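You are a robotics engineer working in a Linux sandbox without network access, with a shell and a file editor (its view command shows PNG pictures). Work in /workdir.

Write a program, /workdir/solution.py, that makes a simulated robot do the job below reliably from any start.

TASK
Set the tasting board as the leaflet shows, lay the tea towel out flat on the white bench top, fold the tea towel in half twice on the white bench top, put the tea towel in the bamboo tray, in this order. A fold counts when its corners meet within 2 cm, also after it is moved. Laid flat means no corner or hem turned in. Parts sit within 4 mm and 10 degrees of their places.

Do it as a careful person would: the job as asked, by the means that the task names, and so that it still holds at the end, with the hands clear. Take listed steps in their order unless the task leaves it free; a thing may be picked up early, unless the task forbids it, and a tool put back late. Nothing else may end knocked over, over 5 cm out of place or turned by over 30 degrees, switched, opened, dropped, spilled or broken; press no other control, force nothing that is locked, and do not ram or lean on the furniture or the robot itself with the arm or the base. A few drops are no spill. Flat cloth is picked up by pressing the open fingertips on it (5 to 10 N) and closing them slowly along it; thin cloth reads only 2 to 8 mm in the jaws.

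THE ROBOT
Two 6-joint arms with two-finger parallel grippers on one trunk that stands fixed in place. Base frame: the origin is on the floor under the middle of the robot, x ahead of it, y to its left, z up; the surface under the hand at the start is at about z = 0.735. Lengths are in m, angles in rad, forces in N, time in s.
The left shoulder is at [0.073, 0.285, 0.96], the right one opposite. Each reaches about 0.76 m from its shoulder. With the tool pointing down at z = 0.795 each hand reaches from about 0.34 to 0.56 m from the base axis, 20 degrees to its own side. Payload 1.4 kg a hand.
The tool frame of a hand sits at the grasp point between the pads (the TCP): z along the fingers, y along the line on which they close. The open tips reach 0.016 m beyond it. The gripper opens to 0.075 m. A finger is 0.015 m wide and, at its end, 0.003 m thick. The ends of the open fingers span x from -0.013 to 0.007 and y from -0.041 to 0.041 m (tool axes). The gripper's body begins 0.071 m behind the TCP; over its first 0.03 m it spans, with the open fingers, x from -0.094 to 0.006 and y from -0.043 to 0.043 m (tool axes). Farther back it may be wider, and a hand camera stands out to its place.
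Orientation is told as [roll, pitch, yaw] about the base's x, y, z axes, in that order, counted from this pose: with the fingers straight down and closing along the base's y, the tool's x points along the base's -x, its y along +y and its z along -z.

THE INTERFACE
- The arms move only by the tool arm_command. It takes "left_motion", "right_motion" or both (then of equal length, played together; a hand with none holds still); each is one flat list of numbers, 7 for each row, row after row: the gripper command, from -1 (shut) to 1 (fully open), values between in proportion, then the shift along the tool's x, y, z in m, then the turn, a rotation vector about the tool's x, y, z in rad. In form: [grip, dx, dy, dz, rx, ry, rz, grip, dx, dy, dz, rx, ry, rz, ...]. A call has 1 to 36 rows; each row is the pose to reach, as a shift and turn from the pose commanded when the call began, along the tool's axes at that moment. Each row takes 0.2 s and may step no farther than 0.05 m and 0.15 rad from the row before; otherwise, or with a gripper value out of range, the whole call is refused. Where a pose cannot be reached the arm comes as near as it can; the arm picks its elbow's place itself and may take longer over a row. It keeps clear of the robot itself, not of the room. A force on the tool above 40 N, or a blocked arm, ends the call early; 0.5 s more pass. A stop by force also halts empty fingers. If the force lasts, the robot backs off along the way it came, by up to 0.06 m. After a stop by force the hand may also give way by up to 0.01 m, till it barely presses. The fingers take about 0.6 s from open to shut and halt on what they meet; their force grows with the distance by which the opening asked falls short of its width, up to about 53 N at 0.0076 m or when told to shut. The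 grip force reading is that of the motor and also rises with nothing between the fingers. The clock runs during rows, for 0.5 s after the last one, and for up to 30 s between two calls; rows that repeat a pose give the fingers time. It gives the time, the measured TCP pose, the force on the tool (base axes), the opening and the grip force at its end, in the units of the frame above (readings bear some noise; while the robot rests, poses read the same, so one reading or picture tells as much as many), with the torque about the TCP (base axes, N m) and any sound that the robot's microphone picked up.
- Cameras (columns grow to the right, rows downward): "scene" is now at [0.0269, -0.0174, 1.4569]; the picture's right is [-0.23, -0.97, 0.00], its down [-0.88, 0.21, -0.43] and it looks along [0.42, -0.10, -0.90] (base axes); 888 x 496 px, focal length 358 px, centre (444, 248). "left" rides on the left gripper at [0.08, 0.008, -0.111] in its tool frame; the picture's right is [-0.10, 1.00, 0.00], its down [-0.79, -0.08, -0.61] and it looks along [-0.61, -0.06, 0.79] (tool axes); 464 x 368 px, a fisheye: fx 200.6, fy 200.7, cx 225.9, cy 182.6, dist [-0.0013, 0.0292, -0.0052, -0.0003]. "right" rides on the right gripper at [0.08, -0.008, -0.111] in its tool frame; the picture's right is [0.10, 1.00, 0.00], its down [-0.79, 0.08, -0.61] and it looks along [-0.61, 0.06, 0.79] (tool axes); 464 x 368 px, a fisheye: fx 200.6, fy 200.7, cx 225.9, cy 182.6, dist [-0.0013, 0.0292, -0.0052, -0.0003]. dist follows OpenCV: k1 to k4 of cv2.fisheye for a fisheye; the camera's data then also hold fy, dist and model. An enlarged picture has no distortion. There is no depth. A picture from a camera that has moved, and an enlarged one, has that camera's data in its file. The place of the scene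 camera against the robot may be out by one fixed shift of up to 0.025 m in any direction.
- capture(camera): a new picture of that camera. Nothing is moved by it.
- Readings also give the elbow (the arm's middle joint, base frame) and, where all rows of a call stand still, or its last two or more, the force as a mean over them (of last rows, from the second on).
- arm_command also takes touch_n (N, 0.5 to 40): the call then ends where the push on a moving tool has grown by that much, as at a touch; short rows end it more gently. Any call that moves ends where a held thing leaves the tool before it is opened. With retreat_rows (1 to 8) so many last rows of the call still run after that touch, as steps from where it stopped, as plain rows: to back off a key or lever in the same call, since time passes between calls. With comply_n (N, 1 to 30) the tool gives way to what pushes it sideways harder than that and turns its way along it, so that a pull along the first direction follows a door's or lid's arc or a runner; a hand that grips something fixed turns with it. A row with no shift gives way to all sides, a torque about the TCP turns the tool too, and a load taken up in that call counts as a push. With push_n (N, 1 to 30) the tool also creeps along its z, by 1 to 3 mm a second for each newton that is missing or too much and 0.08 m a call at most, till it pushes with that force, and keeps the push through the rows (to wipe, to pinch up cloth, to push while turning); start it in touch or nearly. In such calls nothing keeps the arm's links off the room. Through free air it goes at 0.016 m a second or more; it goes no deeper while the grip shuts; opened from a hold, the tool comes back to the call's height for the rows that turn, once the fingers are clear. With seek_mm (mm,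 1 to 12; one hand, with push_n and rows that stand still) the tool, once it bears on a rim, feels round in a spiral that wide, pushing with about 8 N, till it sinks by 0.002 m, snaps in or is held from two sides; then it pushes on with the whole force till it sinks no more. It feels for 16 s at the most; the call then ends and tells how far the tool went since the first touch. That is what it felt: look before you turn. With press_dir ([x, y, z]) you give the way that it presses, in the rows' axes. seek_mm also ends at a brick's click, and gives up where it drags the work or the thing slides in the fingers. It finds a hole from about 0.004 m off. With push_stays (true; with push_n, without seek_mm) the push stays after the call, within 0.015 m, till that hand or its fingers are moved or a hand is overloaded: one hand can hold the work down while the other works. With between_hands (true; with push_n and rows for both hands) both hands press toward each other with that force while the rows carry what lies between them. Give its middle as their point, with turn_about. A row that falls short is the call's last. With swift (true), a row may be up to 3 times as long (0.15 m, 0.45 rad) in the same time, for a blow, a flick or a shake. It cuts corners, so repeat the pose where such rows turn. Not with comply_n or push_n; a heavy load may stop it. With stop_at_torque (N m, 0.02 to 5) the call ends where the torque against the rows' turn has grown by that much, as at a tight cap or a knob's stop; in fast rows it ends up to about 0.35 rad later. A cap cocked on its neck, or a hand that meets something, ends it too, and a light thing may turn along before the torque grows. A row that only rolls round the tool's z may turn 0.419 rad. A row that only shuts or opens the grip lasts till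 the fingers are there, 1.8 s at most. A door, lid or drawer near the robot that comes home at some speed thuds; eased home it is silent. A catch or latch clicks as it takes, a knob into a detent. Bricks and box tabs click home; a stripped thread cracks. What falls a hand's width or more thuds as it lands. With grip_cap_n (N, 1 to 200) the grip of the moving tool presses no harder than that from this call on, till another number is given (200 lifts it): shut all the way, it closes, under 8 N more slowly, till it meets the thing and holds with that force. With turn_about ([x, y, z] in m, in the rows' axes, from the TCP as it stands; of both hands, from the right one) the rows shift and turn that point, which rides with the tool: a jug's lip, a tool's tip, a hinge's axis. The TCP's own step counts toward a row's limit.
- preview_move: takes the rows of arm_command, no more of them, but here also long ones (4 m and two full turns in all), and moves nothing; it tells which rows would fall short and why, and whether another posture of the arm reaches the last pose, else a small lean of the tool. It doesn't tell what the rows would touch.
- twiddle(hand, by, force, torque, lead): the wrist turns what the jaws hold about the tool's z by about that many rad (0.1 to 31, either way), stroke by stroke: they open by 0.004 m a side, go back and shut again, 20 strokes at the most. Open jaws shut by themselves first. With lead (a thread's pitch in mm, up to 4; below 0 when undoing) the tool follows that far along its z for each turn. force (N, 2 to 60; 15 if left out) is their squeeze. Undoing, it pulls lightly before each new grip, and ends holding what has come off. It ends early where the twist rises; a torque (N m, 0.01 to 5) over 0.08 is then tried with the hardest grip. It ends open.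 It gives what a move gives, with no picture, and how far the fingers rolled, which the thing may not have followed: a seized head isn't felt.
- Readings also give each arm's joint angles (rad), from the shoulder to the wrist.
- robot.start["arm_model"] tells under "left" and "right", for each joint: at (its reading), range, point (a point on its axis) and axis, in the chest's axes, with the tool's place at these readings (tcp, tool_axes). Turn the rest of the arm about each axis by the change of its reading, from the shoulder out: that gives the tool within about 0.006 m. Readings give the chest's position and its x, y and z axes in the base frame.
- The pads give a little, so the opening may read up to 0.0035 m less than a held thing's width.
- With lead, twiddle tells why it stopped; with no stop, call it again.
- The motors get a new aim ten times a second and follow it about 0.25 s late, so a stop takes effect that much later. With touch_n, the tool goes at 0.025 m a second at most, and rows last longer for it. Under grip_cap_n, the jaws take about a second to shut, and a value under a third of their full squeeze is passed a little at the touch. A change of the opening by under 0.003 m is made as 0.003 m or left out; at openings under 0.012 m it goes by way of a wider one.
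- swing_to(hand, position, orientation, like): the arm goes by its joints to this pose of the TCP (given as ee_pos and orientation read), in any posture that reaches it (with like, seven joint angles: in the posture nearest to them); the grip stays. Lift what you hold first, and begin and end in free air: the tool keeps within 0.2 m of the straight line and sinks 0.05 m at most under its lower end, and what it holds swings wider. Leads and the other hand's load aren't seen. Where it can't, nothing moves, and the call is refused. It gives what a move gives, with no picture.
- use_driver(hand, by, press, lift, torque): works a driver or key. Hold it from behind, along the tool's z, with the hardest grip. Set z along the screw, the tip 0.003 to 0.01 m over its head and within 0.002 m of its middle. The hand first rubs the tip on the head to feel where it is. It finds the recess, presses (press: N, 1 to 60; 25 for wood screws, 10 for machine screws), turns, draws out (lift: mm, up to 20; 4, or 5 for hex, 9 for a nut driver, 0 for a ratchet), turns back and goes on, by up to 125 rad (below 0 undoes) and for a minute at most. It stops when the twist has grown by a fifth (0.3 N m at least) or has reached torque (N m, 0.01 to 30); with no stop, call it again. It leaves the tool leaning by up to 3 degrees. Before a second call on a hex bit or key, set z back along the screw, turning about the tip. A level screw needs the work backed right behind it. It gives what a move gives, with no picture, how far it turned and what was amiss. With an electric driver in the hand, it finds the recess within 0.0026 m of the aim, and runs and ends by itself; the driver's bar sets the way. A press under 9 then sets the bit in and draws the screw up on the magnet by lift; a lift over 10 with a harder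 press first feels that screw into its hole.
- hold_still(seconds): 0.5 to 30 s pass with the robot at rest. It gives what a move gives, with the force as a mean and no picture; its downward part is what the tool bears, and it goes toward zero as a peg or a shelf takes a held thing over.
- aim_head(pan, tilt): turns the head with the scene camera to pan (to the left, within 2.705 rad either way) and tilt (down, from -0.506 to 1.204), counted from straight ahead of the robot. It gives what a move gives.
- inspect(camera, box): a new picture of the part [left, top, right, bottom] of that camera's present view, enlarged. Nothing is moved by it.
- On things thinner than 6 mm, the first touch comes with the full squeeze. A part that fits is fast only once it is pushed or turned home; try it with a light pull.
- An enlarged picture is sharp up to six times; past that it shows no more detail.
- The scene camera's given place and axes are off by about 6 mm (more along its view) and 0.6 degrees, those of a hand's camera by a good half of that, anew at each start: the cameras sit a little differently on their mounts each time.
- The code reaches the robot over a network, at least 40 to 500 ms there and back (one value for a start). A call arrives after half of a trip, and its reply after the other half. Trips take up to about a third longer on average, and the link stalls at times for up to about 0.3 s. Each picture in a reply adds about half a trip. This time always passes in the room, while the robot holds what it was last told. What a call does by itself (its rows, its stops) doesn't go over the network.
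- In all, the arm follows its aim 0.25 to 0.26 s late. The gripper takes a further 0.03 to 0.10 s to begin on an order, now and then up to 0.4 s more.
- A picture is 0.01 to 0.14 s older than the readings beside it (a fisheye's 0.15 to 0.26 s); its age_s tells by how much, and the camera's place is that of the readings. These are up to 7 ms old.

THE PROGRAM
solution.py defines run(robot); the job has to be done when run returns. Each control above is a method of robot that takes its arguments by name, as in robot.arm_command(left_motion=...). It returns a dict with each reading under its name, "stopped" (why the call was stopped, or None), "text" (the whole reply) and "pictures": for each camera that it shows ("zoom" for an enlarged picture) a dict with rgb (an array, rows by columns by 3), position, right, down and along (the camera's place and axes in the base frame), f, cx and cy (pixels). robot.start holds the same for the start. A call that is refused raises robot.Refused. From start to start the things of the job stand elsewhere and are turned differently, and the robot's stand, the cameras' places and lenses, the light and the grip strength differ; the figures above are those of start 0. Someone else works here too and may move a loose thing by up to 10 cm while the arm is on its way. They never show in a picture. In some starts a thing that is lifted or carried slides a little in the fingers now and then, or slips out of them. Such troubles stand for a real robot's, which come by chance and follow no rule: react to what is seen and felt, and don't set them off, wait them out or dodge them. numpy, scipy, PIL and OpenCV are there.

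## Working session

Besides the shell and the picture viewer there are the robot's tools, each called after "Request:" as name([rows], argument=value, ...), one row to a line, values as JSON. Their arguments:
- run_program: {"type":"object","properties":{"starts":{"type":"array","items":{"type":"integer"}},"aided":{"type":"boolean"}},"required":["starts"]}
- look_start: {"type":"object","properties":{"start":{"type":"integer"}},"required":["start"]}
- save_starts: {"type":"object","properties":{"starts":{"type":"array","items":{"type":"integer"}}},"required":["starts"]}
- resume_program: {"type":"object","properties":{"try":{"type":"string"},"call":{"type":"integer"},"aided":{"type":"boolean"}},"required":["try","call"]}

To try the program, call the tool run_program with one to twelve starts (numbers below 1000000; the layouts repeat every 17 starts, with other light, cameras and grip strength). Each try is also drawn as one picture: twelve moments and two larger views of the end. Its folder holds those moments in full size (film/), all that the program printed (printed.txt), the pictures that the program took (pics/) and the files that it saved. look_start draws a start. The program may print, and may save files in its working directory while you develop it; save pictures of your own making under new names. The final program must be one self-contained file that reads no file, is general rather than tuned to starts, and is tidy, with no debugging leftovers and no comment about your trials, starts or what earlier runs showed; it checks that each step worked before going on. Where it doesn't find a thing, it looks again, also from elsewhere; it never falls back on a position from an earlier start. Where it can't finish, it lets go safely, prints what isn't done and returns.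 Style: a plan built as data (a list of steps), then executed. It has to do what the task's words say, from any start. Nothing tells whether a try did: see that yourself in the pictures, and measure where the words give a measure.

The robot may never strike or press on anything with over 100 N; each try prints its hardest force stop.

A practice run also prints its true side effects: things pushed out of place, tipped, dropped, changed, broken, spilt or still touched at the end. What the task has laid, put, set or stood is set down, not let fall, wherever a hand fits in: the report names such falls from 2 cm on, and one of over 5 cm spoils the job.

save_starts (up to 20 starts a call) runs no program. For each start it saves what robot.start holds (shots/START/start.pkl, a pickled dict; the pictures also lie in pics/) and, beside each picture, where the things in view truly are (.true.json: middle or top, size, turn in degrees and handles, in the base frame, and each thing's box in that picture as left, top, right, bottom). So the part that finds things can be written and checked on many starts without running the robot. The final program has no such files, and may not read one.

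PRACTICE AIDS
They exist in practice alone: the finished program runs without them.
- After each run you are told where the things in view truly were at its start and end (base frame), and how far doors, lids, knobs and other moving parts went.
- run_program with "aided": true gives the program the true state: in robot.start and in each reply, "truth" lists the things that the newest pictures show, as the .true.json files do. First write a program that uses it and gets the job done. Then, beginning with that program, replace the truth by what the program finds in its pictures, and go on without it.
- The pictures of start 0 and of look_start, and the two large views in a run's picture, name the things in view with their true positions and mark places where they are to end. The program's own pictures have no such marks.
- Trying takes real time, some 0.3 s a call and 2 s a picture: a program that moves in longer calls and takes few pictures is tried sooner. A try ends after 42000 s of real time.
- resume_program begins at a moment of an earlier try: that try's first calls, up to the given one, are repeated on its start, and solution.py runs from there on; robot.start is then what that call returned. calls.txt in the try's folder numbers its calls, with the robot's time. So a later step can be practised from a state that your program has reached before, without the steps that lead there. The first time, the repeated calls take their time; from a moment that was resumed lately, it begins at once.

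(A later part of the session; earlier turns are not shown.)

```bash
cd /workdir; cat src/a_base.py src/b_arm.py src/d_space.py
```

```text
"""Sets the tasting board, then spreads, folds and puts away the tea towel."""
import contextlib
import itertools
import math
import re
from collections import namedtuple

import cv2
import numpy as np
from scipy import ndimage
from scipy.optimize import minimize
from scipy.spatial.transform import Rotation

# ---------------------------------------------------------------- geometry

UP = np.array([0.0, 0.0, 1.0])
TOOL_DOWN = np.diag([-1.0, 1.0, -1.0])
BENCH_Z = 0.735


class Trouble(Exception):
    """A step can't go on as it is."""


class Undone(Trouble):
    """What the steps before should have left is not there."""


class Pose(namedtuple("Pose", "p R")):
    """A place and axes; a @ b chains two poses, a(points) maps points."""

    def __matmul__(self, other):
        return Pose(self.p + self.R @ other.p, self.R @ other.R)

    def __call__(self, points):
        return np.asarray(points, float) @ self.R.T + self.p

    def inverse(self):
        return Pose(-self.R.T @ self.p, self.R.T)

    def shifted(self, by):
        return Pose(self.p + by, self.R)

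    def at_height(self, z):
        return Pose(at(self.p, z), self.R)

    def toward(self, other, share):
        return Pose(self.p + share * (other.p - self.p), self.R @ rot(share * rotvec(self.R.T @ other.R)))

    @property
    def yaw(self):
        return bearing(self.R[:, 0])


def norm(v):
    return np.linalg.norm(v, axis=-1)


def unit(v):
    v = np.asarray(v, float)
    return v / np.maximum(norm(v), 1e-12)[..., None]


def at(xy, z):
    return np.array([xy[0], xy[1], z], float)


def lifted(xy, z):
    xy = np.asarray(xy, float)[..., :2]
    return np.concatenate([xy, np.broadcast_to(z, xy.shape[:-1])[..., None]], -1)


def rot(v):
    return cv2.Rodrigues(np.asarray(v, float))[0]


def rotvec(R):
    return Rotation.from_matrix(R).as_rotvec()


def turn_between(a, b):
    """The smallest rotation that takes direction a to direction b."""
    axis = np.cross(a, b)
    return rot(unit(axis) * math.atan2(norm(axis), a @ b))


def wrap(angle):
    return (angle + np.pi) % (2 * np.pi) - np.pi


def heading(angle):
    return np.stack([np.cos(angle), np.sin(angle)], -1)


def bearing(v):
    return math.atan2(v[1], v[0])


def across(v):
    return np.array([-v[1], v[0]])


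def upright(p, yaw=0.0):
    return Pose(np.asarray(p, float), rot(UP * yaw))


def tool_axes(yaw, lean=0.0, roll=0.0):
    """Fingers down, then leaning forward toward the heading yaw."""
    return rot(UP * yaw) @ rot([0, -lean, 0]) @ rot([roll, 0, 0]) @ TOOL_DOWN


def floats(values):
    return [float(v) for v in values]
# ---------------------------------------------------------------- the arms

SIDES = {"left": 1.0, "right": -1.0}
OTHER = {"left": "right", "right": "left"}
JOINT_LOW = np.array([-2.583, -1.536, 0.035, -1.536, 0.035, -2.059])
JOINT_HIGH = np.array([3.019, 2.059, 3.054, 1.536, 3.107, 2.059])
JOINT_STIFFNESS = np.array([80.0, 80.0, 80.0, 10.0, 10.0, 10.0])
JOINT_DRAG = np.array([0.004, 0.013, 0.011, 0.007, 0.006, 0.006])  # how far friction holds a joint back
UPPER_ARM, FOREARM, FOREARM_BEND = 0.264, math.hypot(0.06, 0.245), math.atan2(0.06, 0.245)
FULL_OPENING, TIP = 0.075, 0.016
FALLS_SHORT = re.compile(r"(left|right) hand out of reach.*?row (\d+).*?short by ([\d.]+) m")
# Balls (x, y, z, radius) in the tool's axes that the robot keeps off its own body.
HULL = np.array([[0.083, 0, -0.135, 0.019], [-0.011, 0.039, -0.045, 0.03], [-0.011, -0.039, -0.045, 0.03],
                 [-0.07, 0.017, -0.079, 0.05], [-0.07, -0.017, -0.079, 0.05], [-0.044, 0, -0.168, 0.059]])


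def shoulder(hand):
    return np.array([0.06, 0.3 * SIDES[hand], 0.96])


def joints_for(hand, pose):
    """The elbow-up joint angles for a pose of the tool; out of reach, those of the stretched arm."""
    side, x, z = SIDES[hand], pose.R[:, 0], pose.R[:, 2]
    wrist = pose.p - 0.1664 * z - 0.044 * x - shoulder(hand)
    swing = bearing(wrist)
    c, s = math.cos(swing), math.sin(swing)
    pitch = math.atan2(z[0] * c + z[1] * s, z[2]) % (2 * math.pi)
    out = wrist[0] * c + wrist[1] * s - 0.074 * math.sin(pitch) - 0.02
    up = wrist[2] - 0.074 * math.cos(pitch)
    cosine = (out * out + up * up - UPPER_ARM ** 2 - FOREARM ** 2) / (2 * UPPER_ARM * FOREARM)
    bend = math.acos(min(max(cosine, -1), 1))
    lift = math.atan2(out, up) - math.atan2(FOREARM * math.sin(bend), UPPER_ARM + FOREARM * math.cos(bend))
    elbow = bend + FOREARM_BEND
    axis = np.array([c * math.cos(pitch), s * math.cos(pitch), -math.sin(pitch)])
    return np.array([-side * swing, lift, elbow, wrap(pitch - lift - elbow),
                     math.acos(min(max(side * (z[0] * s - z[1] * c), -1), 1)),
                     side * math.atan2(axis @ pose.R[:, 1], axis @ x)])


def slack(hand, pose):
    """How easily an arm takes a pose: 0 at the end of its reach or of a joint's range, 1 and more with ease."""
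    q = joints_for(hand, pose)
    spare = (UPPER_ARM + FOREARM) * (1 - math.cos((q[2] - FOREARM_BEND) / 2))
    return min((q - JOINT_LOW).min() / 0.2, (JOINT_HIGH - q).min() / 0.2, (spare - 0.004) / 0.03)


def body_gap(hand, pose):
    """How far a hand is from where the robot would stop it short of its base or the arm's mount."""
    points = pose(HULL[:, :3])
    outside = np.abs(points - [0, 0, 0.5]) - [0.16, 0.43, 0.372]
    base = norm(np.maximum(outside, 0)) + np.minimum(outside.max(-1), 0)
    mount = np.hypot(norm((points - shoulder(hand))[:, :2]), np.maximum(points[:, 2] - 1.0, 0)) - 0.059
    return (np.minimum(base, mount) - HULL[:, 3]).min()


def arm_at(hand, q):
    """The tool's pose, the joints' places and the joints' axes at these angles."""
    s = SIDES[hand]
    points = np.array([[0.06, 0.3 * s, 0.92], [0.08, 0.3 * s, 0.96], [0.08, 0.3 * s, 1.224], [0.02, 0.3 * s, 1.469],
                       [0.02, 0.3 * s, 1.543], [0.02, 0.3 * s, 1.543], [0.064, 0.1336 * s, 1.543]])
    axes = np.array([[0, 0, -s], [0, 1, 0], [0, 1, 0], [0, 1, 0], [-s, 0, 0], [0, 1, 0]])
    R = np.array([[1, 0, 0], [0, 0, -s], [0, s, 0]])
    for j in range(6):
        turn = rot(axes[j] * q[j])
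        points[j + 1:] = (points[j + 1:] - points[j]) @ turn.T + points[j]
        axes[j + 1:] = axes[j + 1:] @ turn.T
        R = turn @ R
    return Pose(points[6], R), points[:6], axes


def wrist_axes(hand, pose):
    """The directions about which the wrist's three joints turn the tool."""
    z = pose.R[:, 2]
    pitch = at(across(heading(bearing(pose([-0.044, 0, -0.1664]) - shoulder(hand)))), 0)
    return np.array([pitch, unit(np.cross(pitch, z)), z])


def wind_up(hand, q, force):
    """The joints' extra lead that makes the tool press with this force."""
    tool, points, axes = arm_at(hand, q)
    return np.cross(axes, tool.p - points) @ force / JOINT_STIFFNESS


def rows_between(a, b, pace, turn):
    return max(1, math.ceil(norm(b.p - a.p) / pace), math.ceil(norm(rotvec(a.R.T @ b.R)) / turn))


class Stopped(Trouble):
    """The robot ended a move early."""


class Rig:
    """The robot, with moves that make up for the friction in its soft joints and for its readings' errors.

    Poses are as the scene camera has the room; readings and aims are as the robot has them."""

    def __init__(self, robot):
        self.robot = robot
        self.state = dict(robot.start)
        self.aim = {hand: self.reading(hand) for hand in SIDES}
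        self.opening = {hand: self.width(hand) for hand in SIDES}
        self.drag = {hand: np.zeros(6) for hand in SIDES}
        self.offset = {hand: np.zeros(3) for hand in SIDES}
        self.twist = {hand: np.zeros(3) for hand in SIDES}
        self.friction = {hand: JOINT_DRAG for hand in SIDES}
        self.unsure = set()  # the hands whose aims the robot may have changed
        self.camera_shift = {camera: np.zeros(3) for camera in ("scene", *SIDES)}

    def call(self, tool, **arguments):
        try:
            reply = getattr(self.robot, tool)(**arguments)
        except self.robot.Refused as refusal:
            raise Trouble(f"{tool} was refused: {refusal}") from None
        self.state.update(reply)
        return reply

    def reading(self, hand):
        turn = Rotation.from_euler("xyz", self.state[hand + "_orientation"]).as_matrix()
        return Pose(np.array(self.state[hand + "_ee_pos"], float), turn @ TOOL_DOWN)

    def wrist_error(self, hand, reading):
        return rot(self.twist[hand] @ wrist_axes(hand, reading))

    def pose(self, hand):
        reading = self.reading(hand)
        return Pose(reading.p + self.offset[hand], self.wrist_error(hand, reading) @ reading.R)

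    def as_read(self, hand, pose):
        reading = pose
        for _ in range(2):
            reading = Pose(pose.p - self.offset[hand], self.wrist_error(hand, reading).T @ pose.R)
        return reading

    def slack(self, hand, pose):
        pose = self.as_read(hand, pose)
        return min(slack(hand, pose), (body_gap(hand, pose) - 0.012) / 0.015)

    def can_go(self, routes):
        """Whether the robot would take the hands through these poses together."""
        legs, motions = max(map(len, routes.values())), {}
        for hand, way in routes.items():
            poses = [way[min(leg, len(way) - 1)] for leg in np.unique(np.linspace(0, legs - 1, 36).round().astype(int))]
            turn, rows = np.zeros(3), []
            for step in (self.aim[hand].inverse() @ self.as_read(hand, pose) for pose in poses):
                short = rotvec(step.R)
                turn = min(short, short - 2 * np.pi * unit(short), key=lambda each: norm(each - turn))
                rows += [0.0, *step.p, *turn]
            motions[hand + "_motion"] = floats(rows)
        try:
            text = self.robot.preview_move(**motions)["text"]
            dbg("PREVIEW", text[:300] if "fall short" in text else "ok")
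            return "fall short" not in text
        except self.robot.Refused:
            return True

    def width(self, hand):
        return self.state[hand + "_gripper_width"]

    def elbow_up(self, hand):
        """Whether the arm stands in the posture that the moves here reckon with."""
        angles = np.delete(self.state[hand + "_joint angles"], 2)
        return np.abs(angles - joints_for(hand, self.reading(hand))).max() < 0.15

    def lead(self, hand):
        return joints_for(hand, self.aim[hand]) - joints_for(hand, self.reading(hand))

    def view(self, camera, picture, white=None):
        view = View(picture, white, self.camera_shift[camera])
        if camera in SIDES:
            view.pose = self.pose(camera) @ self.reading(camera).inverse() @ view.pose
        return view

    def look(self, camera):
        if camera in SIDES:
            self.call("hold_still", seconds=0.5)
        return self.view(camera, self.call("capture", camera=camera)["pictures"][camera])

    def zoom(self, camera, view, points):
        reply = self.call("inspect", camera=camera, box=view.box_round(points))
        return self.view(camera, reply["pictures"]["zoom"], view.white)

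    def shift_camera(self, camera, views, by):
        """Corrects a camera's given place, for these views and from now on."""
        self.camera_shift[camera] = self.camera_shift[camera] + views[0].pose.R.T @ by
        for view in views:
            view.pose = view.pose.shifted(by)

    def register(self, hand, views, seen, known):
        """Corrects a hand's pose and its camera's views so that a thing seen by it is where it is known to be."""
        change = known @ seen.inverse()
        tool, reading = change @ self.pose(hand), self.reading(hand)
        self.offset[hand] = tool.p - reading.p
        self.twist[hand] = np.linalg.solve(wrist_axes(hand, reading).T, rotvec(tool.R @ reading.R.T))
        for view in views:
            view.pose = change @ view.pose

    def swing(self, hand, pose):
        pose = self.as_read(hand, pose)
        angles = Rotation.from_matrix(pose.R @ TOOL_DOWN).as_euler("xyz")
        like = np.insert(joints_for(hand, pose), 2, 0.0)
        reply = self.call("swing_to", hand=hand, position=floats(pose.p), orientation=floats(angles), like=floats(like))
        self.aim[hand] = self.reading(hand) if reply["stopped"] else pose
        self.drag[hand] = np.clip(self.lead(hand), -JOINT_DRAG, JOINT_DRAG)
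        if reply["stopped"]:
            raise Stopped(reply["stopped"])
        self.unsure.discard(hand)

    def play(self, rows, **options):
        """Sends rows of (aim, opening) to one hand or both; goes on past a row that the robot misses by a little."""
        while any(rows.values()):
            motions = {}
            for hand in rows:
                steps = [(self.aim[hand].inverse() @ aim, opening) for aim, opening in rows[hand][:36]]
                motions[hand + "_motion"] = floats(
                    v for step, opening in steps
                    for v in (np.clip(2 * opening / FULL_OPENING - 1, -1, 1), *step.p, *rotvec(step.R)))
            reply = self.call("arm_command", **motions, **options)
            short = {hand: (int(row), float(by)) for hand, row, by in FALLS_SHORT.findall(reply["text"])}
            count = min([len(steps)] + [row for row, _ in short.values()])
            failure = reply["stopped"] or next((f"the {hand} hand's way is out of reach" for hand in short
                                                if short[hand][1] > 0.012), None)
            for hand in rows:
                before = rows[hand][count - 2][0] if count > 1 else self.aim[hand]
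                aim, self.opening[hand] = rows[hand][count - 1]
                if hand in short:
                    aim = aim.toward(before, min(short[hand][1] / max(norm(aim.p - before.p), 1e-4), 1.0))
                self.aim[hand] = self.reading(hand) if failure else aim
            if failure or short:
                self.unsure.update(rows)
            if failure:
                raise Stopped(failure)
            rows = self.spaced({hand: each[count:] for hand, each in rows.items()}, options.get("swift", False))

    def move(self, routes, opening=None, pace=0.03, turn=0.11, press=0.0, then_press=0.0):
        """Takes hands from where they are through poses; they may press down all the way, or at its end.

        The pace, in m a row, may be given for each leg."""
        legs = range(max(map(len, routes.values())))
        paces = np.broadcast_to(pace, len(legs))
        routes = {hand: [self.reading(hand)] + [self.as_read(hand, way[min(leg, len(way) - 1)]) for leg in legs]
                  for hand, way in routes.items()}
        counts = [max(rows_between(*way[leg:leg + 2], paces[leg], turn) for way in routes.values()) for leg in legs]
        rows = {}
        for hand, way in routes.items():
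            poses = [way[leg].toward(way[leg + 1], (k + 1) / counts[leg]) for leg in legs for k in range(counts[leg])]
            q, drag, aims = joints_for(hand, way[0]), self.drag[hand], []
            for pose in poses:
                last, q = q, joints_for(hand, pose)
                drag = np.clip(drag + 8 * (q - last), -JOINT_DRAG, JOINT_DRAG)
                aims.append(self.ahead(hand, pose, drag + wind_up(hand, q, -press * UP) if press else drag))
            if then_press:
                aims.append(self.ahead(hand, poses[-1], drag + wind_up(hand, q, -then_press * UP)))
            self.drag[hand] = drag
            goal = self.opening[hand] if opening is None else opening
            rows[hand] = list(zip(aims, np.linspace(self.opening[hand], goal, len(aims) + 1)[1:]))
        swift = bool(paces.max() > 0.05)
        self.play(self.spaced(rows, swift), **({"swift": True} if swift else {}))

    @staticmethod
    def ahead(hand, pose, lead):
        """The aim that lies ahead of a pose by these joint angles."""
        q = joints_for(hand, pose)
        return arm_at(hand, q + lead)[0] @ (arm_at(hand, q)[0].inverse() @ pose)

    def spaced(self, rows, swift=False):
        """The rows, with more put in where a step would be too long."""
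        result, last = {hand: [] for hand in rows}, {hand: self.aim[hand] for hand in rows}
        longest = np.array([0.049, 0.148]) * (3 if swift else 1)
        for row in zip(*rows.values()):
            count = max(rows_between(last[hand], aim, *longest) for hand, (aim, _) in zip(rows, row))
            for hand, (aim, opening) in zip(rows, row):
                result[hand] += [(last[hand].toward(aim, (k + 1) / count), opening) for k in range(count)]
                last[hand] = aim
        return result

    def settle(self, hand, pose, sink=False, press=0.0):
        """Backs a hand off and brings it down onto a pose close by; with sink, it only goes on down, and may press.

        Each joint turns the same way every time, so that its friction and play repeat."""
        pose = self.as_read(hand, pose)
        rise = joints_for(hand, pose.shifted(0.007 * UP)) - joints_for(hand, pose)
        way = np.where(rise < -1e-5, -1.0, 1.0)
        lead, back = -way * self.friction[hand], rise + 0.006 * way
        if sink:
            aims = [self.ahead(hand, self.reading(hand).toward(pose, share), lead) for share in (0.25, 0.5, 0.75, 1)]
            if press:
                aims.append(self.ahead(hand, pose, lead + wind_up(hand, joints_for(hand, pose), -press * UP)))
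        else:
            leads = [back + 1.5 * way * JOINT_DRAG] * 2 + [lead + share * back for share in (1, 0.6, 0.3, 0)]
            aims = [self.ahead(hand, pose, each) for each in leads]
        self.play(self.spaced({hand: [(aim, self.opening[hand]) for aim in aims]}))
        self.drag[hand] = -way * JOINT_DRAG
        if not sink:
            felt = np.clip(-way * self.lead(hand), -0.03, 0.045)
            self.friction[hand] = 0.35 * self.friction[hand] + 0.65 * felt

    def grip(self, hands, opening, rows=1, **options):
        self.play({hand: [(self.aim[hand], w) for w in np.linspace(self.opening[hand], opening, rows + 1)[1:]]
                   for hand in hands}, **options)
# ---------------------------------------------------------------- room for the hands

# An upright block from the bench to its top, with its corners rounded by a radius that adds to its size.
Block = namedtuple("Block", "pose half radius top")
ROBOT_BLOCKS = [Block(upright([-0.04, 0, 0]), np.array([0.2, 0.425]), 0.0, 0.85),
                *(Block(upright(shoulder(hand)), np.zeros(2), 0.08, 1.05) for hand in SIDES)]


def hand_balls(opening):
    """Balls (x, y, z, radius) in the tool's axes that stand for the fingers, the gripper and its camera."""
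    balls = [(x, side * (opening / 2 + 0.002 + 0.06 * back), TIP - 0.003 - back, 0.003 + 0.06 * back)
             for side in (-1, 1) for back in (0.0, 0.01, 0.02, 0.032, 0.044, 0.056)
             for x in np.linspace(0.003, -0.005 - back, 2 + int(back / 0.012))]
    balls += [(x, side * (opening / 2 + 0.004), -0.047, 0.009) for side in (-1, 1) for x in (-0.072, -0.087)]
    balls += [(x, y, -0.085, 0.016) for x in (-0.08, -0.044, -0.008) for y in (-0.03, 0.0, 0.03)]
    balls += [(-0.044, 0, -0.125, 0.04), (-0.044, 0, -0.175, 0.05), (0.08, 0, -0.111, 0.018), (0.035, 0, -0.135, 0.012)]
    return np.array(balls)


def robot_mask(rig, view):
    """The part of a picture that the robot's base, arms and hands take up."""
    cube = np.array(list(itertools.product((-1, 1), repeat=3)))
    clouds = [cube * [0.165, 0.43, 0.05] + [0, 0, 0.8]]
    for hand in SIDES:
        tool, joints, _ = arm_at(hand, joints_for(hand, rig.reading(hand)))
        links = [*joints[1:5], tool([-0.044, 0, -0.09])]
        clouds += [np.concatenate([a + 0.045 * cube, b + 0.045 * cube]) for a, b in zip(links, links[1:])]
        clouds += [tool(ball[:3] + ball[3] * cube) for ball in hand_balls(rig.width(hand))]
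    return view.covered(clouds, 2)


class Room:
    """Blocks to keep clear of."""

    def __init__(self, blocks):
        self.blocks = list(blocks)
        self.middles = np.array([block.pose.p[:2] for block in self.blocks]).reshape(-1, 1, 2)
        self.axes = np.array([block.pose.R[:2, :2] for block in self.blocks]).reshape(-1, 2, 2)
        self.halves = np.array([block.half for block in self.blocks]).reshape(-1, 1, 2)
        self.radii, self.tops = np.array([block[2:] for block in self.blocks]).reshape(-1, 2).T[..., None]

    def distance(self, points):
        outside = np.abs((points[:, :2] - self.middles) @ self.axes) - self.halves
        beside = norm(np.maximum(outside, 0)) + np.minimum(outside.max(-1), 0) - self.radii
        return np.maximum(beside, points[:, 2] - self.tops).min(0, initial=1.0)

    def gap(self, tool, balls):
        """The least distance of balls that ride on the tool."""
        return (self.distance(tool(balls[:, :3])) - balls[:, 3]).min()


def arms_gap(poses, balls):
    """How much room to spare the two hands, and the forearms behind them, leave each other in these poses."""
    gaps = []
    for cloud, margin in ((balls, 0.02), (HULL, 0.014)):
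        left, right = (poses[hand](cloud[:, :3]) for hand in SIDES)
        gaps.append((norm(left[:, None] - right) - cloud[:, 3:] - cloud[:, 3]).min() - margin)
    left, right = (np.linspace(*arm_at(hand, joints_for(hand, poses[hand]))[1][[2, 4]], 7) for hand in SIDES)
    return min(*gaps, norm(left[:, None] - right).min() - 0.13)


def facing_out(hand, point):
    """The heading from a shoulder to a point."""
    return bearing(np.asarray(point)[:2] - shoulder(hand)[:2])


def tool_yaw(pose):
    return wrap(bearing(pose.R[:, 1]) - np.pi / 2)


def drawn_in(rig, hand, pose, least=0.2):
    """The pose, brought toward the shoulder, or else away from the robot, as far as it takes for the arm to reach it."""
    out = at(heading(facing_out(hand, pose.p)), 0)
    shifts = [*np.outer(np.arange(0, 0.2, 0.005), -out), *np.outer(np.arange(0.01, 0.1, 0.01), [1, 0, 0]),
              *np.outer(np.arange(0.02, 0.2, 0.02), out)]
    return next((pose.shifted(by) for by in shifts if rig.slack(hand, pose.shifted(by)) > least), pose)


def way_round(rig, hand, a, b):
    """Poses from a to b round the shoulder, with the wrist turning the way that it can."""
    ends = []
    for pose in (a, b):
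        out = facing_out(hand, pose.p)
        ends.append([out, norm((pose.p - shoulder(hand))[:2]), wrap(tool_yaw(pose) - out), pose.p[2]])
    ends = np.array(ends)
    tilts = [Pose(np.zeros(3), rot(-UP * tool_yaw(pose)) @ pose.R) for pose in (a, b)]
    count = max(2, math.ceil(norm(b.p - a.p) / 0.028), math.ceil(norm(rotvec(a.R.T @ b.R)) / 0.1),
                math.ceil(abs(ends[1, 2] - ends[0, 2]) / 0.2))
    way = []
    for share in np.arange(1, count) / count:
        out, radius, turn, z = ends[0] + share * (ends[1] - ends[0])
        place = at(shoulder(hand)[:2] + radius * heading(out), z)
        way.append(drawn_in(rig, hand, Pose(place, rot(UP * (out + turn)) @ tilts[0].toward(tilts[1], share).R), 0.05))
    return way + [b]


def way_over(rig, hand, b, balls, room, spare=0.014):
    """The lowest way that rises from where the hand is, keeps clear of the room and ends straight over b."""
    a = rig.pose(hand)
    for z in np.arange(max(a.p[2], b.p[2]), max(a.p[2], b.p[2]) + 0.2, 0.005):
        up, over = (drawn_in(rig, hand, pose.at_height(z), 0.02) for pose in (a, b))
        way = way_round(rig, hand, up, over)
        ends = min(room.gap(up, balls), room.gap(over, balls), spare)
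        if ends > 0.4 * spare and all(room.gap(pose, balls) >= ends - 0.001 for pose in way):
            break
    return [up, *way]
```

```bash
cd /workdir; cat src/h_cloth.py src/j_towel.py
```

```text
# ---------------------------------------------------------------- seeing the towel

TOWEL_SIDE = 0.292
SQUARE = np.array([[-1, -1], [1, -1], [1, 1], [-1, 1]])  # near right, far right, far left, near left

# Where the towel falls short of lying flat: the point that it should reach, the way out to there, how far that is,
# and at a corner how much of its tip is missing or stands up.
Gap = namedtuple("Gap", "point way size cut")
# A point of the towel's outline, the directions of its two legs, and how much it looks like a corner of the hem.
Corner = namedtuple("Corner", "point back ahead trust index")


def cloth_points(view, bench):
    """The places on the bench that the towel covers in a picture by the scene camera."""
    chart = Chart(WORK_MIDDLE, 0.75, 0.004)
    mask = (chart.draw(view, is_cloth(view)) > 0.5) & (beyond_edge(bench, BENCH_HALF, chart.points) < 0.02)
    found = blobs(closed(opened(mask, 1), 3), 0.003 / chart.cell ** 2)
    if not found:
        raise Trouble("the tea towel isn't in view")
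    return chart.points[found[0]]


def fit_line(points):
    """The middle of points, the direction of their line from the first to the last, and their spread about it."""
    middle = points.mean(0)
    _, spread, axes = np.linalg.svd(points - middle, full_matrices=False)
    return middle, axes[0] * np.sign(axes[0] @ (points[-1] - points[0])), spread[1] / math.sqrt(len(points))


def cross(a, b):
    return a[..., 0] * b[..., 1] - a[..., 1] * b[..., 0]


class Cloth:
    """The towel in an enlarged picture, drawn from above. line: its outline, counterclockwise, 1 mm a step."""

    def __init__(self, view, points, z=BENCH_Z + 0.001):
        low, high = points.min(0), points.max(0)
        self.chart = chart = Chart((low + high) / 2, (high - low).max() / 2 + 0.04, 0.001, z)
        teal = chart.draw(view, np.maximum(view.teal, 0))
        self.mask = ndimage.binary_fill_holes(blobs(teal > 0.4 * np.median(teal[opened(teal > 0.05, 2)]), 100)[0])
        self.shade = np.log(chart.draw(view, view.light) + 0.02)
        self.depth = ndimage.distance_transform_edt(self.mask).astype(np.float32) * chart.cell
        self.area = self.mask.sum() * chart.cell ** 2
        self.middle = chart.points[self.mask].mean(0)[:2]
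        line = ndimage.gaussian_filter1d(chart.place(outline(self.mask)), 1.2, axis=0, mode="wrap")
        if cv2.contourArea(line.astype(np.float32), True) < 0:
            line = line[::-1]
        run = np.concatenate([[0], np.cumsum(norm(np.roll(line, -1, 0) - line))])
        steps = np.arange(0, run[-1], 0.001)
        self.line = np.stack([np.interp(steps, run[:-1], column, period=run[-1]) for column in line.T], 1)

    def inset(self, point, depth):
        """The nearest place to a point that lies so far inside the outline."""
        places = self.chart.points[np.abs(self.depth - depth) < self.chart.cell][:, :2]
        return places[np.argmin(norm(places - point))]

    def depth_at(self, points):
        return self.chart.read(self.depth, points)

    def edge_toward(self, point, way):
        """Where the outline is met, going this way from a point inside it."""
        points = point + np.outer(np.arange(0, TOWEL_SIDE, 0.0005), way)
        return points[np.argmax(self.depth_at(points) < 0.0005)]

    def stretch(self, first, last):
        """The outline's points from one index to another."""
        return self.line[np.arange(first, last, 1 if last > first else -1) % len(self.line)]

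    def corners(self):
        """The points where the outline turns sharply outward."""
        back, ahead = (unit(np.roll(self.line, k, 0) - self.line) for k in (10, -10))
        angles = np.arctan2(cross(ahead, back), np.sum(ahead * back, 1)) % (2 * np.pi)
        sharpest = (angles == ndimage.minimum_filter1d(angles, 25, mode="wrap")) & (angles < 2.5)
        return [max((self.corner_at(index, *legs) for legs in itertools.permutations((30, 30, 12), 2)), key=lambda c: c.trust)
                for index in np.flatnonzero(sharpest)]

    def corner_at(self, index, behind, before):
        """A hem's corner is square and sharp, has straight legs and lies flat, so that it is evenly lit."""
        a, back, bent_a = fit_line(self.stretch(index - 3, index - behind))
        b, ahead, bent_b = fit_line(self.stretch(index + 3, index + before))
        tip = self.line[index]
        angle = math.atan2(cross(ahead, back), ahead @ back)
        meeting = a + back * cross(b - a, ahead) / cross(back, ahead) if 0.3 < angle < 2.6 else tip + 0.01
        wedge = np.linspace(0.25e-3, 1e-3, 8)
        shade = self.chart.read(self.shade, tip + wedge[:, None, None] * behind * back + wedge[:, None] * before * ahead)
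        flaws = np.array([(angle - np.pi / 2) / 0.2, (bent_a + bent_b) / 0.0014, norm(meeting - tip) / 0.003,
                          shade.std() / 0.06, float(behind != before)])
        return Corner(meeting if norm(meeting - tip) < 0.004 else tip, back, ahead, 1 / (1 + flaws @ flaws / 2), index)

    def bow(self, a, b):
        """How far the outline from one corner on to another strays from the straight line between them."""
        points = self.stretch(a.index, a.index + (b.index - a.index) % len(self.line))
        return np.abs(cross(points - a.point, unit(b.point - a.point))).max()

    def edge_near(self, point, reach):
        """The outline round a point, with that point as its origin."""
        along = lifted(unit(np.roll(self.line, -3, 0) - np.roll(self.line, 3, 0)), 0.0)
        edge = Edge(lifted(self.line - point[:2], 0.0), along, np.cross(along, UP), "teal", 0.03)
        return part_of(edge, (norm(edge.points) < reach) & (np.arange(len(along)) % 3 == 0))

    def box(self):
        """The smallest rectangle round the outline: its corners, counterclockwise."""
        corners = cv2.boxPoints(cv2.minAreaRect(self.line.astype(np.float32))).astype(float)
        return corners if cv2.contourArea(corners.astype(np.float32), True) > 0 else corners[::-1]

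    def quad(self):
        """The corners, counterclockwise, where the lines along the outline's four sides meet."""
        box, lines = self.box(), []
        for a, b in zip(box, np.roll(box, -1, 0)):
            share, inset = (self.line - a) @ (b - a) / norm(b - a) ** 2, cross(unit(b - a), self.line - a)
            points = self.line[(np.abs(share - 0.5) < 0.38) & (inset < 0.03)].astype(np.float32)
            fit = cv2.fitLine(points, cv2.DIST_L1, 0, 1e-5, 1e-4)[:, 0] if len(points) > 20 else [*unit(b - a), *a]
            lines.append(np.reshape(fit, (2, 2)).astype(float))
        return np.array([p + u * cross(q - p, v) / cross(u, v) for (u, p), (v, q) in zip(np.roll(lines, 1, 0), lines)])

    def square(self, yaw, turned_in=None):
        """The corners that the towel would have if it lay flat, in the order of SQUARE for a heading near yaw.

        turned_in is the number of a side whose hem is known to be turned in."""
        points, box = self.line[::5], self.box()
        yaw += wrap(4 * (bearing(box[1] - box[0]) - yaw)) / 4

        def corners(values):
            turn, shear = yaw + 5 * values[2], 3 * values[3]
            return values[:2] + TOWEL_SIDE / 2 * SQUARE @ [heading(turn + shear), heading(turn + np.pi / 2 - shear)]

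        def cost(values):
            outside = -insets(corners(values), points)
            touch = np.exp(-(outside.max(0) / 0.004) ** 2) * (outside.argmax(0) != turned_in)
            return (np.clip(outside.max(0) / 0.004 - 0.5, 0, 3) ** 2 - touch).mean() + (values[3] / 0.05) ** 2

        starts = [np.append(box[np.argmax(box @ offset)] - offset, [0, 0]) for offset in corners(np.zeros(4))]
        fits = [minimize(cost, start, method="Nelder-Mead", options={
            "initial_simplex": start + 0.005 * np.eye(5, 4), "xatol": 2e-4, "fatol": 1e-3}) for start in starts]
        return corners(min(fits, key=lambda fit: fit.fun).x)

    def gaps(self, square):
        """The gaps at the four corners of a square, then at three stretches of each of its sides."""
        gaps, sides = [], unit(np.roll(square, -1, 0) - square)
        for point, before, after in zip(square, np.roll(sides, 1, 0), sides):
            nearest, axes = self.line[np.argmin(norm(self.line - point))], np.array([before, -after])
            reached = (self.line[norm(self.line - nearest) < 0.03] @ axes.T).max(0)
            shade = self.shade[(norm(self.chart.points[..., :2] - nearest) < 0.022) & (self.depth > 0.002)]
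            cut = max(self.misses([np.linalg.solve(axes, reached)])[0], min(0.055 * shade.std(), 0.013))
            gaps.append(Gap(point, unit(point - nearest + 0.012 * unit(before - after)), self.shortfalls([point])[0], cut))
        for middle, side in zip(middles_of(square), sides):
            for point in middle + np.outer([-0.075, 0.0, 0.075], side):
                size = np.median(self.shortfalls(point + np.outer(np.linspace(-0.04, 0.04, 9), side)))
                gaps.append(Gap(point, -across(side), size, 0.0))
        return gaps

    def shortfalls(self, points):
        """How far points lie outside the outline."""
        return self.misses(points) * (self.depth_at(np.asarray(points)) < 0.0005)

    def misses(self, points):
        """How far points lie from the outline."""
        return norm(np.asarray(points)[:, None] - self.line).min(1)


def sides_of(polygon):
    return norm(np.roll(polygon, -1, 0) - polygon)


def middles_of(polygon):
    return (polygon + np.roll(polygon, -1, 0)) / 2


def insets(polygon, points):
    """How far points lie inside each side of a counterclockwise polygon."""
    return cross(unit(np.roll(polygon, -1, 0) - polygon)[:, None], points - polygon[:, None])
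# ---------------------------------------------------------------- laying the towel out flat

INSET = 0.011  # how far inside the towel's edge the fingertips stand
CORNER_OPENINGS, HEM_OPENING = (0.048, 0.041), 0.043
DIP = 0.02  # how much the hand tilts so that the finger which gathers the cloth bears on it
STRIP = 0.024  # how far from the hem the outer fingers stand when the towel is taken by it
SWEEP = 0.07  # the pace at which a hanging hem meets the bench, so that it bends away behind even if it is curled
SKIM = 0.05  # how much the hand tilts so that the finger which irons a corner passes just over the towel
SPLAY = 0.028  # how far the fingers go inward as they come down on a raised hem
LEAST_APART = 0.16  # how far the hands keep apart while the towel hangs from them
FAR_SIDE, NEAR_SIDE = 1, 3


def look_at_towel(job, layers=1):
    view = job.survey()
    points = cloth_points(view, job.bench)
    close = job.rig.zoom("scene", view, np.concatenate([points + 0.03 * way for way in (*np.eye(3), *-np.eye(3))]))
    dbg("TRUE", "look")
    return Cloth(close, points, BENCH_Z + 0.001 * layers)


def border_of(corners):
    return np.concatenate([np.linspace(a, b, 6, endpoint=False) for a, b in zip(corners, np.roll(corners, -1, 0))])


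def choose_place(job):
    """The pose for the flat towel that has the most room round it and its corners in easy reach."""
    room, half = Room(job.blocks()), TOWEL_SIDE / 2
    rim = border_of(SQUARE * half)
    run_up = np.linspace([half + 0.07, -half], [half + 0.07, half], 6)

    def cost(place):
        border, corners = place(lifted(rim, 0.0)), place(lifted(SQUARE * half, 0.0))
        reach = norm((corners - [shoulder(hand) for hand in ("right", "right", "left", "left")])[:, :2])
        shortfalls = [0.08 - room.distance(border).min(), 0.04 - room.distance(place(lifted(run_up, 0.0))).min(),
                      0.06 + beyond_edge(job.bench, BENCH_HALF, corners).max(), 0.3 - corners[:, 0].min(),
                      reach.max() - 0.52, 0.1 * abs(place.yaw)]
        return np.maximum(shortfalls, 0) ** 2 @ [1.5, 0.5, 2, 1, 1, 1]

    return min((upright([x, y, BENCH_Z], yaw) for x in np.arange(0.36, 0.52, 0.01) for y in np.arange(-0.2, 0.4, 0.015)
                for yaw in np.arange(-4, 5) * 0.1), key=cost)


def corner_nips(cloth, opening, point, along_edge, along_side):
    """The nips with the outer finger in a corner, from the directions of the edge to be held and of the other one."""
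    outer, nips, side = cloth.inset(point, INSET), [], np.sign(cross(along_edge, along_side))
    for angle in np.arange(-1, 8) * np.pi / 12 + 0.05:
        inward = heading(bearing(along_edge) + side * angle)
        if cloth.depth_at(outer + np.outer([0.5, 1], opening * inward)).min() > 0.6 * INSET:
            nips.append(Nip(outer + opening / 2 * inward, -inward, opening, 0.9 * abs(angle - np.pi / 4), opening / 2, DIP))
    return nips


def pair_worth(cloth, a, b):
    """How likely two corners, b next along the outline from a, are the ends of one hem."""
    apart = norm(a.point - b.point)
    length = min(apart / TOWEL_SIDE, 1.0) if apart < 1.12 * TOWEL_SIDE else 0.3
    return (a.trust + 0.1) * (b.trust + 0.1) * length / (1 + min(cloth.bow(a, b) / 0.04, 1.5))


def choose_corners(job, cloth, opening, doubt):
    """Pinches at the two corners that promise to open the towel most; None if no two are in reach.

    Doubt mixes the choice up."""
    corners = [corner._replace(trust=corner.trust * math.exp(doubt * job.chance.normal())) for corner in cloth.corners()]
    pairs = sorted(itertools.permutations(corners, 2), key=lambda pair: -pair_worth(cloth, *pair))
    best = (0.0, None)
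    for a, b in pairs[:14]:
        worth = pair_worth(cloth, a, b)
        if worth < best[0]:
            break
        nips = [corner_nips(cloth, opening, a.point, a.ahead, a.back), corner_nips(cloth, opening, b.point, b.back, b.ahead)]
        for hands, edge in ((("left", "right"), a.point - b.point), (("right", "left"), b.point - a.point)):
            turn = abs(wrap(bearing(edge) - np.pi / 2))
            pinches = plan_pinches(job, dict(zip(hands, nips))) if turn < 1.75 else None
            merit = worth * np.clip(ease_of(pinches) + 0.5 - 0.25 * turn, 0.05, 1.0)
            if pinches and merit > best[0] and can_pinch(job, pinches):
                best = (merit, pinches, a.trust, b.trust)
    dbg("pair", best[0], *best[2:], *[(h, p.nip.spot.round(3).tolist(), round(tool_yaw(p.tool), 2), round(p.ease, 2)) for h, p in (best[1] or {}).items()])
    return best[1]


def bring_round(job, cloth):
    """Slides the towel to its place, and turns its most promising hem toward the robot."""
    pairs = list(itertools.permutations(cloth.corners(), 2))
    a, b = max(pairs, key=lambda pair: pair_worth(cloth, *pair)) if pairs else (None, None)
    turn = np.clip(wrap(job.place.yaw + np.pi / 2 - bearing(a.point - b.point)), -1.4, 1.4) if pairs else 0.0
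    turn += 0.3 * job.chance.normal()
    slide_towel(job, cloth, 3, [(share * turn, job.place.p[:2]) for share in (1.0, 0.8)])


def held_edge(points):
    """The middle between the hands' points, and the way from the right one to the left one."""
    return (points["left"] + points["right"]) / 2, (points["left"] - points["right"])[:2]


def side_by_side(job, middles, edge, axes):
    """Ways for the hands that hold the ends of an edge; they turn toward parallel where they would come too close."""
    room, ways = Room(job.blocks(tray_open=True)), {hand: [] for hand in SIDES}
    toe = {hand: wrap(bearing(R[:, 1]) - bearing(edge)) for hand, R in axes.items()}
    for middle in middles:
        trials = ({hand: holding_at(job, room, hand, middle + side / 2 * at(edge, 0), rot(-UP * share * toe[hand]) @ axes[hand])[1]
                   for hand, side in SIDES.items()} for share in (0.0, 0.25, 0.5, 0.75, 1.0))
        tried = []
        for poses in trials:
            tried.append((arms_gap(poses, HOLDING_BALLS), poses))
            if tried[-1][0] > 0.008:
                break
        for hand, pose in max(tried, key=lambda trial: trial[0])[1].items():
            ways[hand].append(pose)
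    return ways


def lift_by_edge(job, pinches, high, turn):
    """Lifts the held edge till its middle is at a point, turning it on the way; gives the hands' axes there."""
    middle, edge = held_edge({hand: tips_of(job.rig.pose(hand)) for hand in SIDES})
    ways = {hand: [] for hand in SIDES}
    for share, rise in ((0.05, 0.25), (0.25, 0.6), (0.6, 0.9), (1.0, 1.0)):
        spin, point = rot(UP * turn * share), middle + (high - middle) * [share, share, rise]
        apart = max(norm(edge), min(norm(edge) + 0.12 * rise, LEAST_APART))
        step = side_by_side(job, [point], spin @ at(apart * unit(edge), 0), {hand: spin @ pinches[hand].tool.R for hand in SIDES})
        ways = {hand: way + step[hand] for hand, way in ways.items()}
    haul(job, ways)
    return {hand: way[-1].R for hand, way in ways.items()}


def hang_up(job, cloth, pinches):
    """Lifts the towel by two corners and stretches it between them over its place.

    Gives the turn that this took, and how far the hands are apart."""
    rig, place = job.rig, job.place
    pinch(job, cloth, pinches, 7.0, 0.005)
    _, edge = held_edge({hand: tips_of(rig.pose(hand)) for hand in SIDES})
    turn, high = wrap(bearing(place.R[:, 1]) - bearing(edge)), at(place.p, BENCH_Z + 1.08 * TOWEL_SIDE)
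    axes, apart = lift_by_edge(job, pinches, high, turn), max(norm(edge), LEAST_APART)
    for wanted in np.arange(apart + 0.012, 1.4 * TOWEL_SIDE, 0.02):
        haul(job, side_by_side(job, [high], wanted * place.R[:, 1], axes), pace=0.01)
        apart = norm(tips_of(rig.pose("left")) - tips_of(rig.pose("right")))
        if wanted - apart > 0.012:
            break
    dbg("TRUE", "hung", apart)
    return turn, max(apart - 0.003, LEAST_APART)


def trail_down(job, pinches, turn, apart, goal, way, length):
    """Lays the hanging towel down, going this way, till the fingertips are at a goal with so much of it behind them."""
    room, end = Room(job.blocks()), goal[2] - BENCH_Z
    axes = {hand: rot(UP * turn) @ tool_axes(tool_yaw(pinches[hand].tool), 0.1) for hand in SIDES}
    for run_up in length + np.arange(0.065, 0.01, -0.01):
        steps = ((run_up, length + 0.035), (run_up - 0.1, length - 0.035), (0.45 * length + 0.01, 0.45 * length + 0.01),
                 (0.04, end + 0.015), (0.0, end))
        ways = side_by_side(job, [at(goal - back * way, BENCH_Z + rise) for back, rise in steps], apart * job.place.R[:, 1], axes)
        if min(room.gap(poses[0], HOLDING_BALLS) for poses in ways.values()) > 0.012:
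            break
    haul(job, {hand: poses[:1] for hand, poses in ways.items()}, pace=0.02)
    job.rig.grip(SIDES, 0.0, rows=5)
    dbg("TRUE", "ready", [job.rig.pose(h).R[:, 2].round(2).tolist() for h in SIDES])
    haul(job, {hand: poses[1:] for hand, poses in ways.items()}, pace=[SWEEP, 0.045, 0.035, 0.02], turn=0.25)
    dbg("TRUE", "laid")


def lay_out(job, cloth, pinches, inset):
    """Lifts the towel by two corners, so far inside them, and lays it down again with the same face up."""
    middle, edge = held_edge({hand: each.nip.spot for hand, each in pinches.items()})
    way, opening = job.place.R[:, 0] * np.sign(cross(edge, cloth.middle - middle)), pinches["left"].nip.opening
    turn, apart = hang_up(job, cloth, pinches)
    outward = np.mean([rot(UP * turn) @ at(each.nip.way, 0) for each in pinches.values()], 0)
    length = TOWEL_SIDE - inset - opening * np.clip(outward @ way, 0, 1)
    back = job.chance.choice(V["backs"])
    dbg("BACK", back)
    onward = 0.012 + back / 2
    goal = job.place.p + (length - TOWEL_SIDE / 2 - onward) * way + (inset + 0.004 + back) * UP
    trail_down(job, pinches, turn, apart, goal, way, length)
    smooth_out(job, SIDES, opening, onward * way[:2], back)


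def hem_pinches(job, cloth, square):
    """Pinches at both ends of the near hem that close across it, and how far the outer fingers are from it."""
    middles, hem = middles_of(square), unit(square[3] - square[0])
    out = unit(middles[NEAR_SIDE] - middles[FAR_SIDE])
    for inset in (STRIP, STRIP + 0.014):
        spot = cloth.edge_toward(square.mean(0), out) - (inset + HEM_OPENING / 2) * out
        reach = {hand: min(norm(cloth.edge_toward(finger, side * hem) - finger)
                           for finger in spot + np.outer([-0.5, 0.5], HEM_OPENING * out)) for hand, side in SIDES.items()}
        nips = {hand: [Nip(spot + (reach[hand] - by) * side * hem, out, HEM_OPENING, 15 * (by - INSET), HEM_OPENING / 2, DIP)
                       for by in (INSET, INSET + 0.015)] for hand, side in SIDES.items()}
        pinches = checked_pinches(job, nips) if min(reach.values()) > 0.11 else None
        if pinches:
            return pinches, inset
    return None, None


def turn_over(job, cloth, pinches, inset):
    """Lifts the towel by its near hem and lays it down the other way up, so that what was tucked under lies on top."""
    way, length = job.place.R[:, 0], TOWEL_SIDE - inset - HEM_OPENING
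    near = job.place(lifted(SQUARE[[0, 3]] * TOWEL_SIDE / 2, 0.0))
    closer = np.clip(min(-0.01 - beyond_edge(job.bench, BENCH_HALF, near).max(), near[:, 0].min() - 0.255), 0, 0.06)
    goal = job.place.p + (length - TOWEL_SIDE / 2 - closer) * way + 0.009 * UP
    trail_down(job, pinches, *hang_up(job, cloth, pinches), goal, way, length)
    release(job, {hand: 0.02 * way for hand in SIDES}, 0.02)


def iron(job, cloth, gap):
    """Pins the towel with one finger, strokes outward over a curled-up corner with the other and presses it flat."""
    rig, wide, narrow = job.rig, 0.072, 0.012
    size = max(gap.size, 0.012)
    end = gap.point - max(V["iron_end"], 2 * size - 0.052) * gap.way
    pinches = easiest_pinch(job, [Nip(end - wide / 2 * way, way, wide, abs(angle), (wide - narrow) / 2, -SKIM)
                                  for angle in (-0.4, -0.2, 0.0, 0.2, 0.4) for way in [heading(bearing(gap.way) + angle)]])
    for hand, (ease, nip, tool) in (pinches or {}).items():
        start = nip._replace(spot=nip.spot - nip.slide * nip.way, opening=narrow)
        press_on(job, cloth, {hand: Pinch(ease, start, when_shut(nip, tool))}, 6.0, 0.004)
        sweep(rig, {hand: nip.slide * nip.way}, wide, 12)
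        dbg("TRUE", "stroked", job.hand_view(hand) and 0)
        now = rig.pose(hand)
        push_on(rig, {hand: [tips_at(tips_of(now), rot(at((SKIM + V["dip"]) * across(nip.way), 0)) @ now.R)]}, turn=0.03, press=7.0)
        dbg("TRUE", "ironed", job.hand_view(hand) and 0)
        span, arch = V["crimp"]
        for opening, outer_moves in ((span, False), (arch, True), (span + 0.004, True)):
            sweep(rig, {hand: (opening - rig.opening[hand]) / 2 * nip.way * (1 if outer_moves else -1)}, opening, 8)
            dbg("TRUE", "crimp", job.hand_view(hand) and 0)
        lift_off(job, [hand])


def pull_hem(job, cloth, gap):
    """Pins the towel with one hand; the other comes down on a raised hem with an inward stroke that splays it, and pulls."""
    rig, out = job.rig, at(gap.way, 0)
    crest = job.scene.on_level(job.scene.project(at(gap.point - gap.size * gap.way, BENCH_Z)), BENCH_Z + 0.012)[:2]
    half = ((gap.point - crest) @ gap.way + SPLAY - 0.012) / 2
    pull = [Nip(crest + (half - SPLAY) * gap.way, across(gap.way), FULL_OPENING)]
    pin = [Nip(gap.point - 0.25 * gap.way, heading(bearing(across(gap.way)) + angle), FULL_OPENING, 0.3 * abs(angle))
           for angle in (-0.8, -0.4, 0.0, 0.4, 0.8)]
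    puller = max(SIDES, key=lambda hand: ease_of(plan_pinches(job, {hand: pull, OTHER[hand]: pin})))
    pinches = checked_pinches(job, {puller: pull, OTHER[puller]: pin})
    if not pinches:
        return
    down = {hand: each.tool.shifted(-half * out * (hand == puller)) for hand, each in pinches.items()}
    come_over(job, cloth, pinches)
    for hand in SIDES:
        above = down[hand].shifted(0.021 * UP + SPLAY * out * (hand == puller))
        push_on(rig, {hand: [above]}, pace=0.012)
        sight_close(job, hand, cloth, pinches[hand].nip.spot, 0.002)
        rig.settle(hand, above)
    dbg("TRUE", "above", puller, (rig.pose(puller).p - down[puller].p) * 1e3)
    push_on(rig, {hand: [pose] for hand, pose in down.items()}, pace=0.004, then_press=7.0)
    dbg("TRUE", "splayed", (rig.pose(puller).p - down[puller].p) * 1e3)
    push_on(rig, {puller: [rig.pose(puller).shifted(free_stroke(job, puller, 2 * half * gap.way, FULL_OPENING))]},
            pace=0.005, press=7.0)
    dbg("TRUE", "pulled", (rig.pose(puller).p - down[puller].p) * 1e3, 2e3 * half, [rig.state[h + "_contact_force"] for h in SIDES])
    lift_off(job, SIDES)


def flaws_among(gaps, leeway):
    """The gaps, by number, that tell of a corner or a hem that is turned in."""
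    return {number: gap for number, gap in enumerate(gaps)
            if gap.size > (0.014 if number < 4 else 0.01) + leeway or gap.cut > 0.009 + leeway}


def mend(job, cloth, flaws, tried):
    """Pulls out a hem or irons a corner, unless that was tried without gain; False if there is nothing to try.

    tried holds, by a flaw's number, how large it was at the last try."""
    for number, gap in sorted(flaws.items(), key=lambda flaw: (flaw[0] < 4, -flaw[1].size)):
        size = gap.cut if number < 4 else gap.size
        if 0.008 < size < tried.get(number, 0.045) - 0.004:
            tried[number] = size
            dbg("MEND", number, size)
            (iron if number < 4 else pull_hem)(job, cloth, gap)
            return True
    return False


def take_from_tray(job, cloth):
    """Lifts the towel off the tray, and sets it down in its place."""
    middle = cloth.inset(cloth.middle, min(0.05, 0.9 * cloth.depth.max())) if cloth.depth_at(cloth.middle) < 0.04 else cloth.middle
    nips = [Nip(middle, heading(angle), 0.066) for angle in np.arange(4) * np.pi / 4]
    pinches = max((plan_pinches(job, {hand: nips}, tray_open=True) for hand in SIDES), key=ease_of)
    if not pinches:
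        raise Trouble("no hand can take the towel from the tray")
    pinch(job, cloth, pinches, 9.0, 0.01, 8)
    haul(job, along(job, {hand: [at(middle, BENCH_Z + rise) for rise in (0.1, 0.3)] for hand in pinches},
                    {hand: each.tool.R for hand, each in pinches.items()}))
    put_cloth_down(job, list(pinches))


def spread(job):
    """Lays the towel out flat: by two corners till it is open, then by a hem, over and back, till nothing is turned in."""
    job.survey()
    for hand in SIDES:
        tune(job, hand)
    job.folds, last, tried = [], None, {}
    while job.has_time():
        cloth, job.place = look_at_towel(job), choose_place(job)
        pinches, action = None, lay_out if last is turn_over else turn_over
        if job.tray and np.mean(beyond_edge(job.tray, TRAY_HALF, lifted(cloth.line, BENCH_Z)) < 0) > 0.4:
            dbg("LAY", "from_tray", 0)
            take_from_tray(job, cloth)
            continue
        if cloth.area > (0.65 if last is turn_over else 0.8) * TOWEL_SIDE ** 2:
            square = cloth.square(job.place.yaw, FAR_SIDE if last is turn_over else None)
            gaps = cloth.gaps(square)
            flaws, worst = flaws_among(gaps, min(0.0001 * job.lays, 0.002)), max(gap.size for gap in gaps)
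            dbg("GAPS", last and last.__name__, *[f"{g.size * 1e3:.0f}/{g.cut * 1e3:.0f}" for g in gaps[:4]], *["|" + ",".join(f"{g.size * 1e3:.0f}" for g in gaps[k:k + 3]) for k in (4, 7, 10, 13)], cloth.area / TOWEL_SIDE ** 2)
            if not flaws:
                return
            if last is turn_over:
                flaws = {number: gap for number, gap in flaws.items() if number in (0, 3)}
            if (worst < 0.05 or last is turn_over) and mend(job, cloth, flaws, tried):
                continue
            if worst < (0.11 if last is turn_over else 0.06):
                pinches, inset = hem_pinches(job, cloth, square)
        if not pinches:
            opening, doubt = CORNER_OPENINGS[job.lays % 2], 0.1 * min(job.lays, 4)
            action, pinches, inset = lay_out, choose_corners(job, cloth, opening, doubt), INSET
        dbg("LAY", action.__name__, inset if pinches else "bring round")
        job.lays, last, tried = job.lays + 1, action, {}
        if pinches:
            action(job, cloth, pinches, inset)
        else:
            bring_round(job, cloth)
    raise Trouble("the towel doesn't come out flat")


def put_cloth_down(job, hands):
    """Lowers whatever these hands still hold of the towel onto the bench, and lets it go."""
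    rig = job.rig
    holding = [hand for hand in hands if rig.width(hand) > 0.35 * LAYER and rig.pose(hand).p[2] > BENCH_Z + 0.05]
    if len(holding) == 1:
        empty = OTHER[holding[0]]
        rig.grip([empty], 0.036)
        job.park([empty])
    if holding:
        tips = {hand: tips_of(rig.pose(hand)) for hand in holding}
        middle = sum(tips.values()) / len(tips)
        over = at(job.place.p + 0.05 * job.place.R[:, 0], max(middle[2], BENCH_Z + 0.1))
        down = at(job.place.p - 0.07 * job.place.R[:, 0], BENCH_Z + 0.02)
        points = {hand: [p + at(tip - middle, 0) for p in (over, (over + down) / 2, down)] for hand, tip in tips.items()}
        push_on(rig, along(job, points, {hand: tool_axes(tool_yaw(rig.pose(hand)), 0.1) for hand in holding}))
    holding = holding or hands
    if all(hand in job.outer and rig.pose(hand).p[2] < BENCH_Z + 0.06 for hand in holding):
        smooth_out(job, holding, HEM_OPENING, np.zeros(2))
    else:
        release(job, {hand: np.zeros(2) for hand in holding}, 0.036)
```

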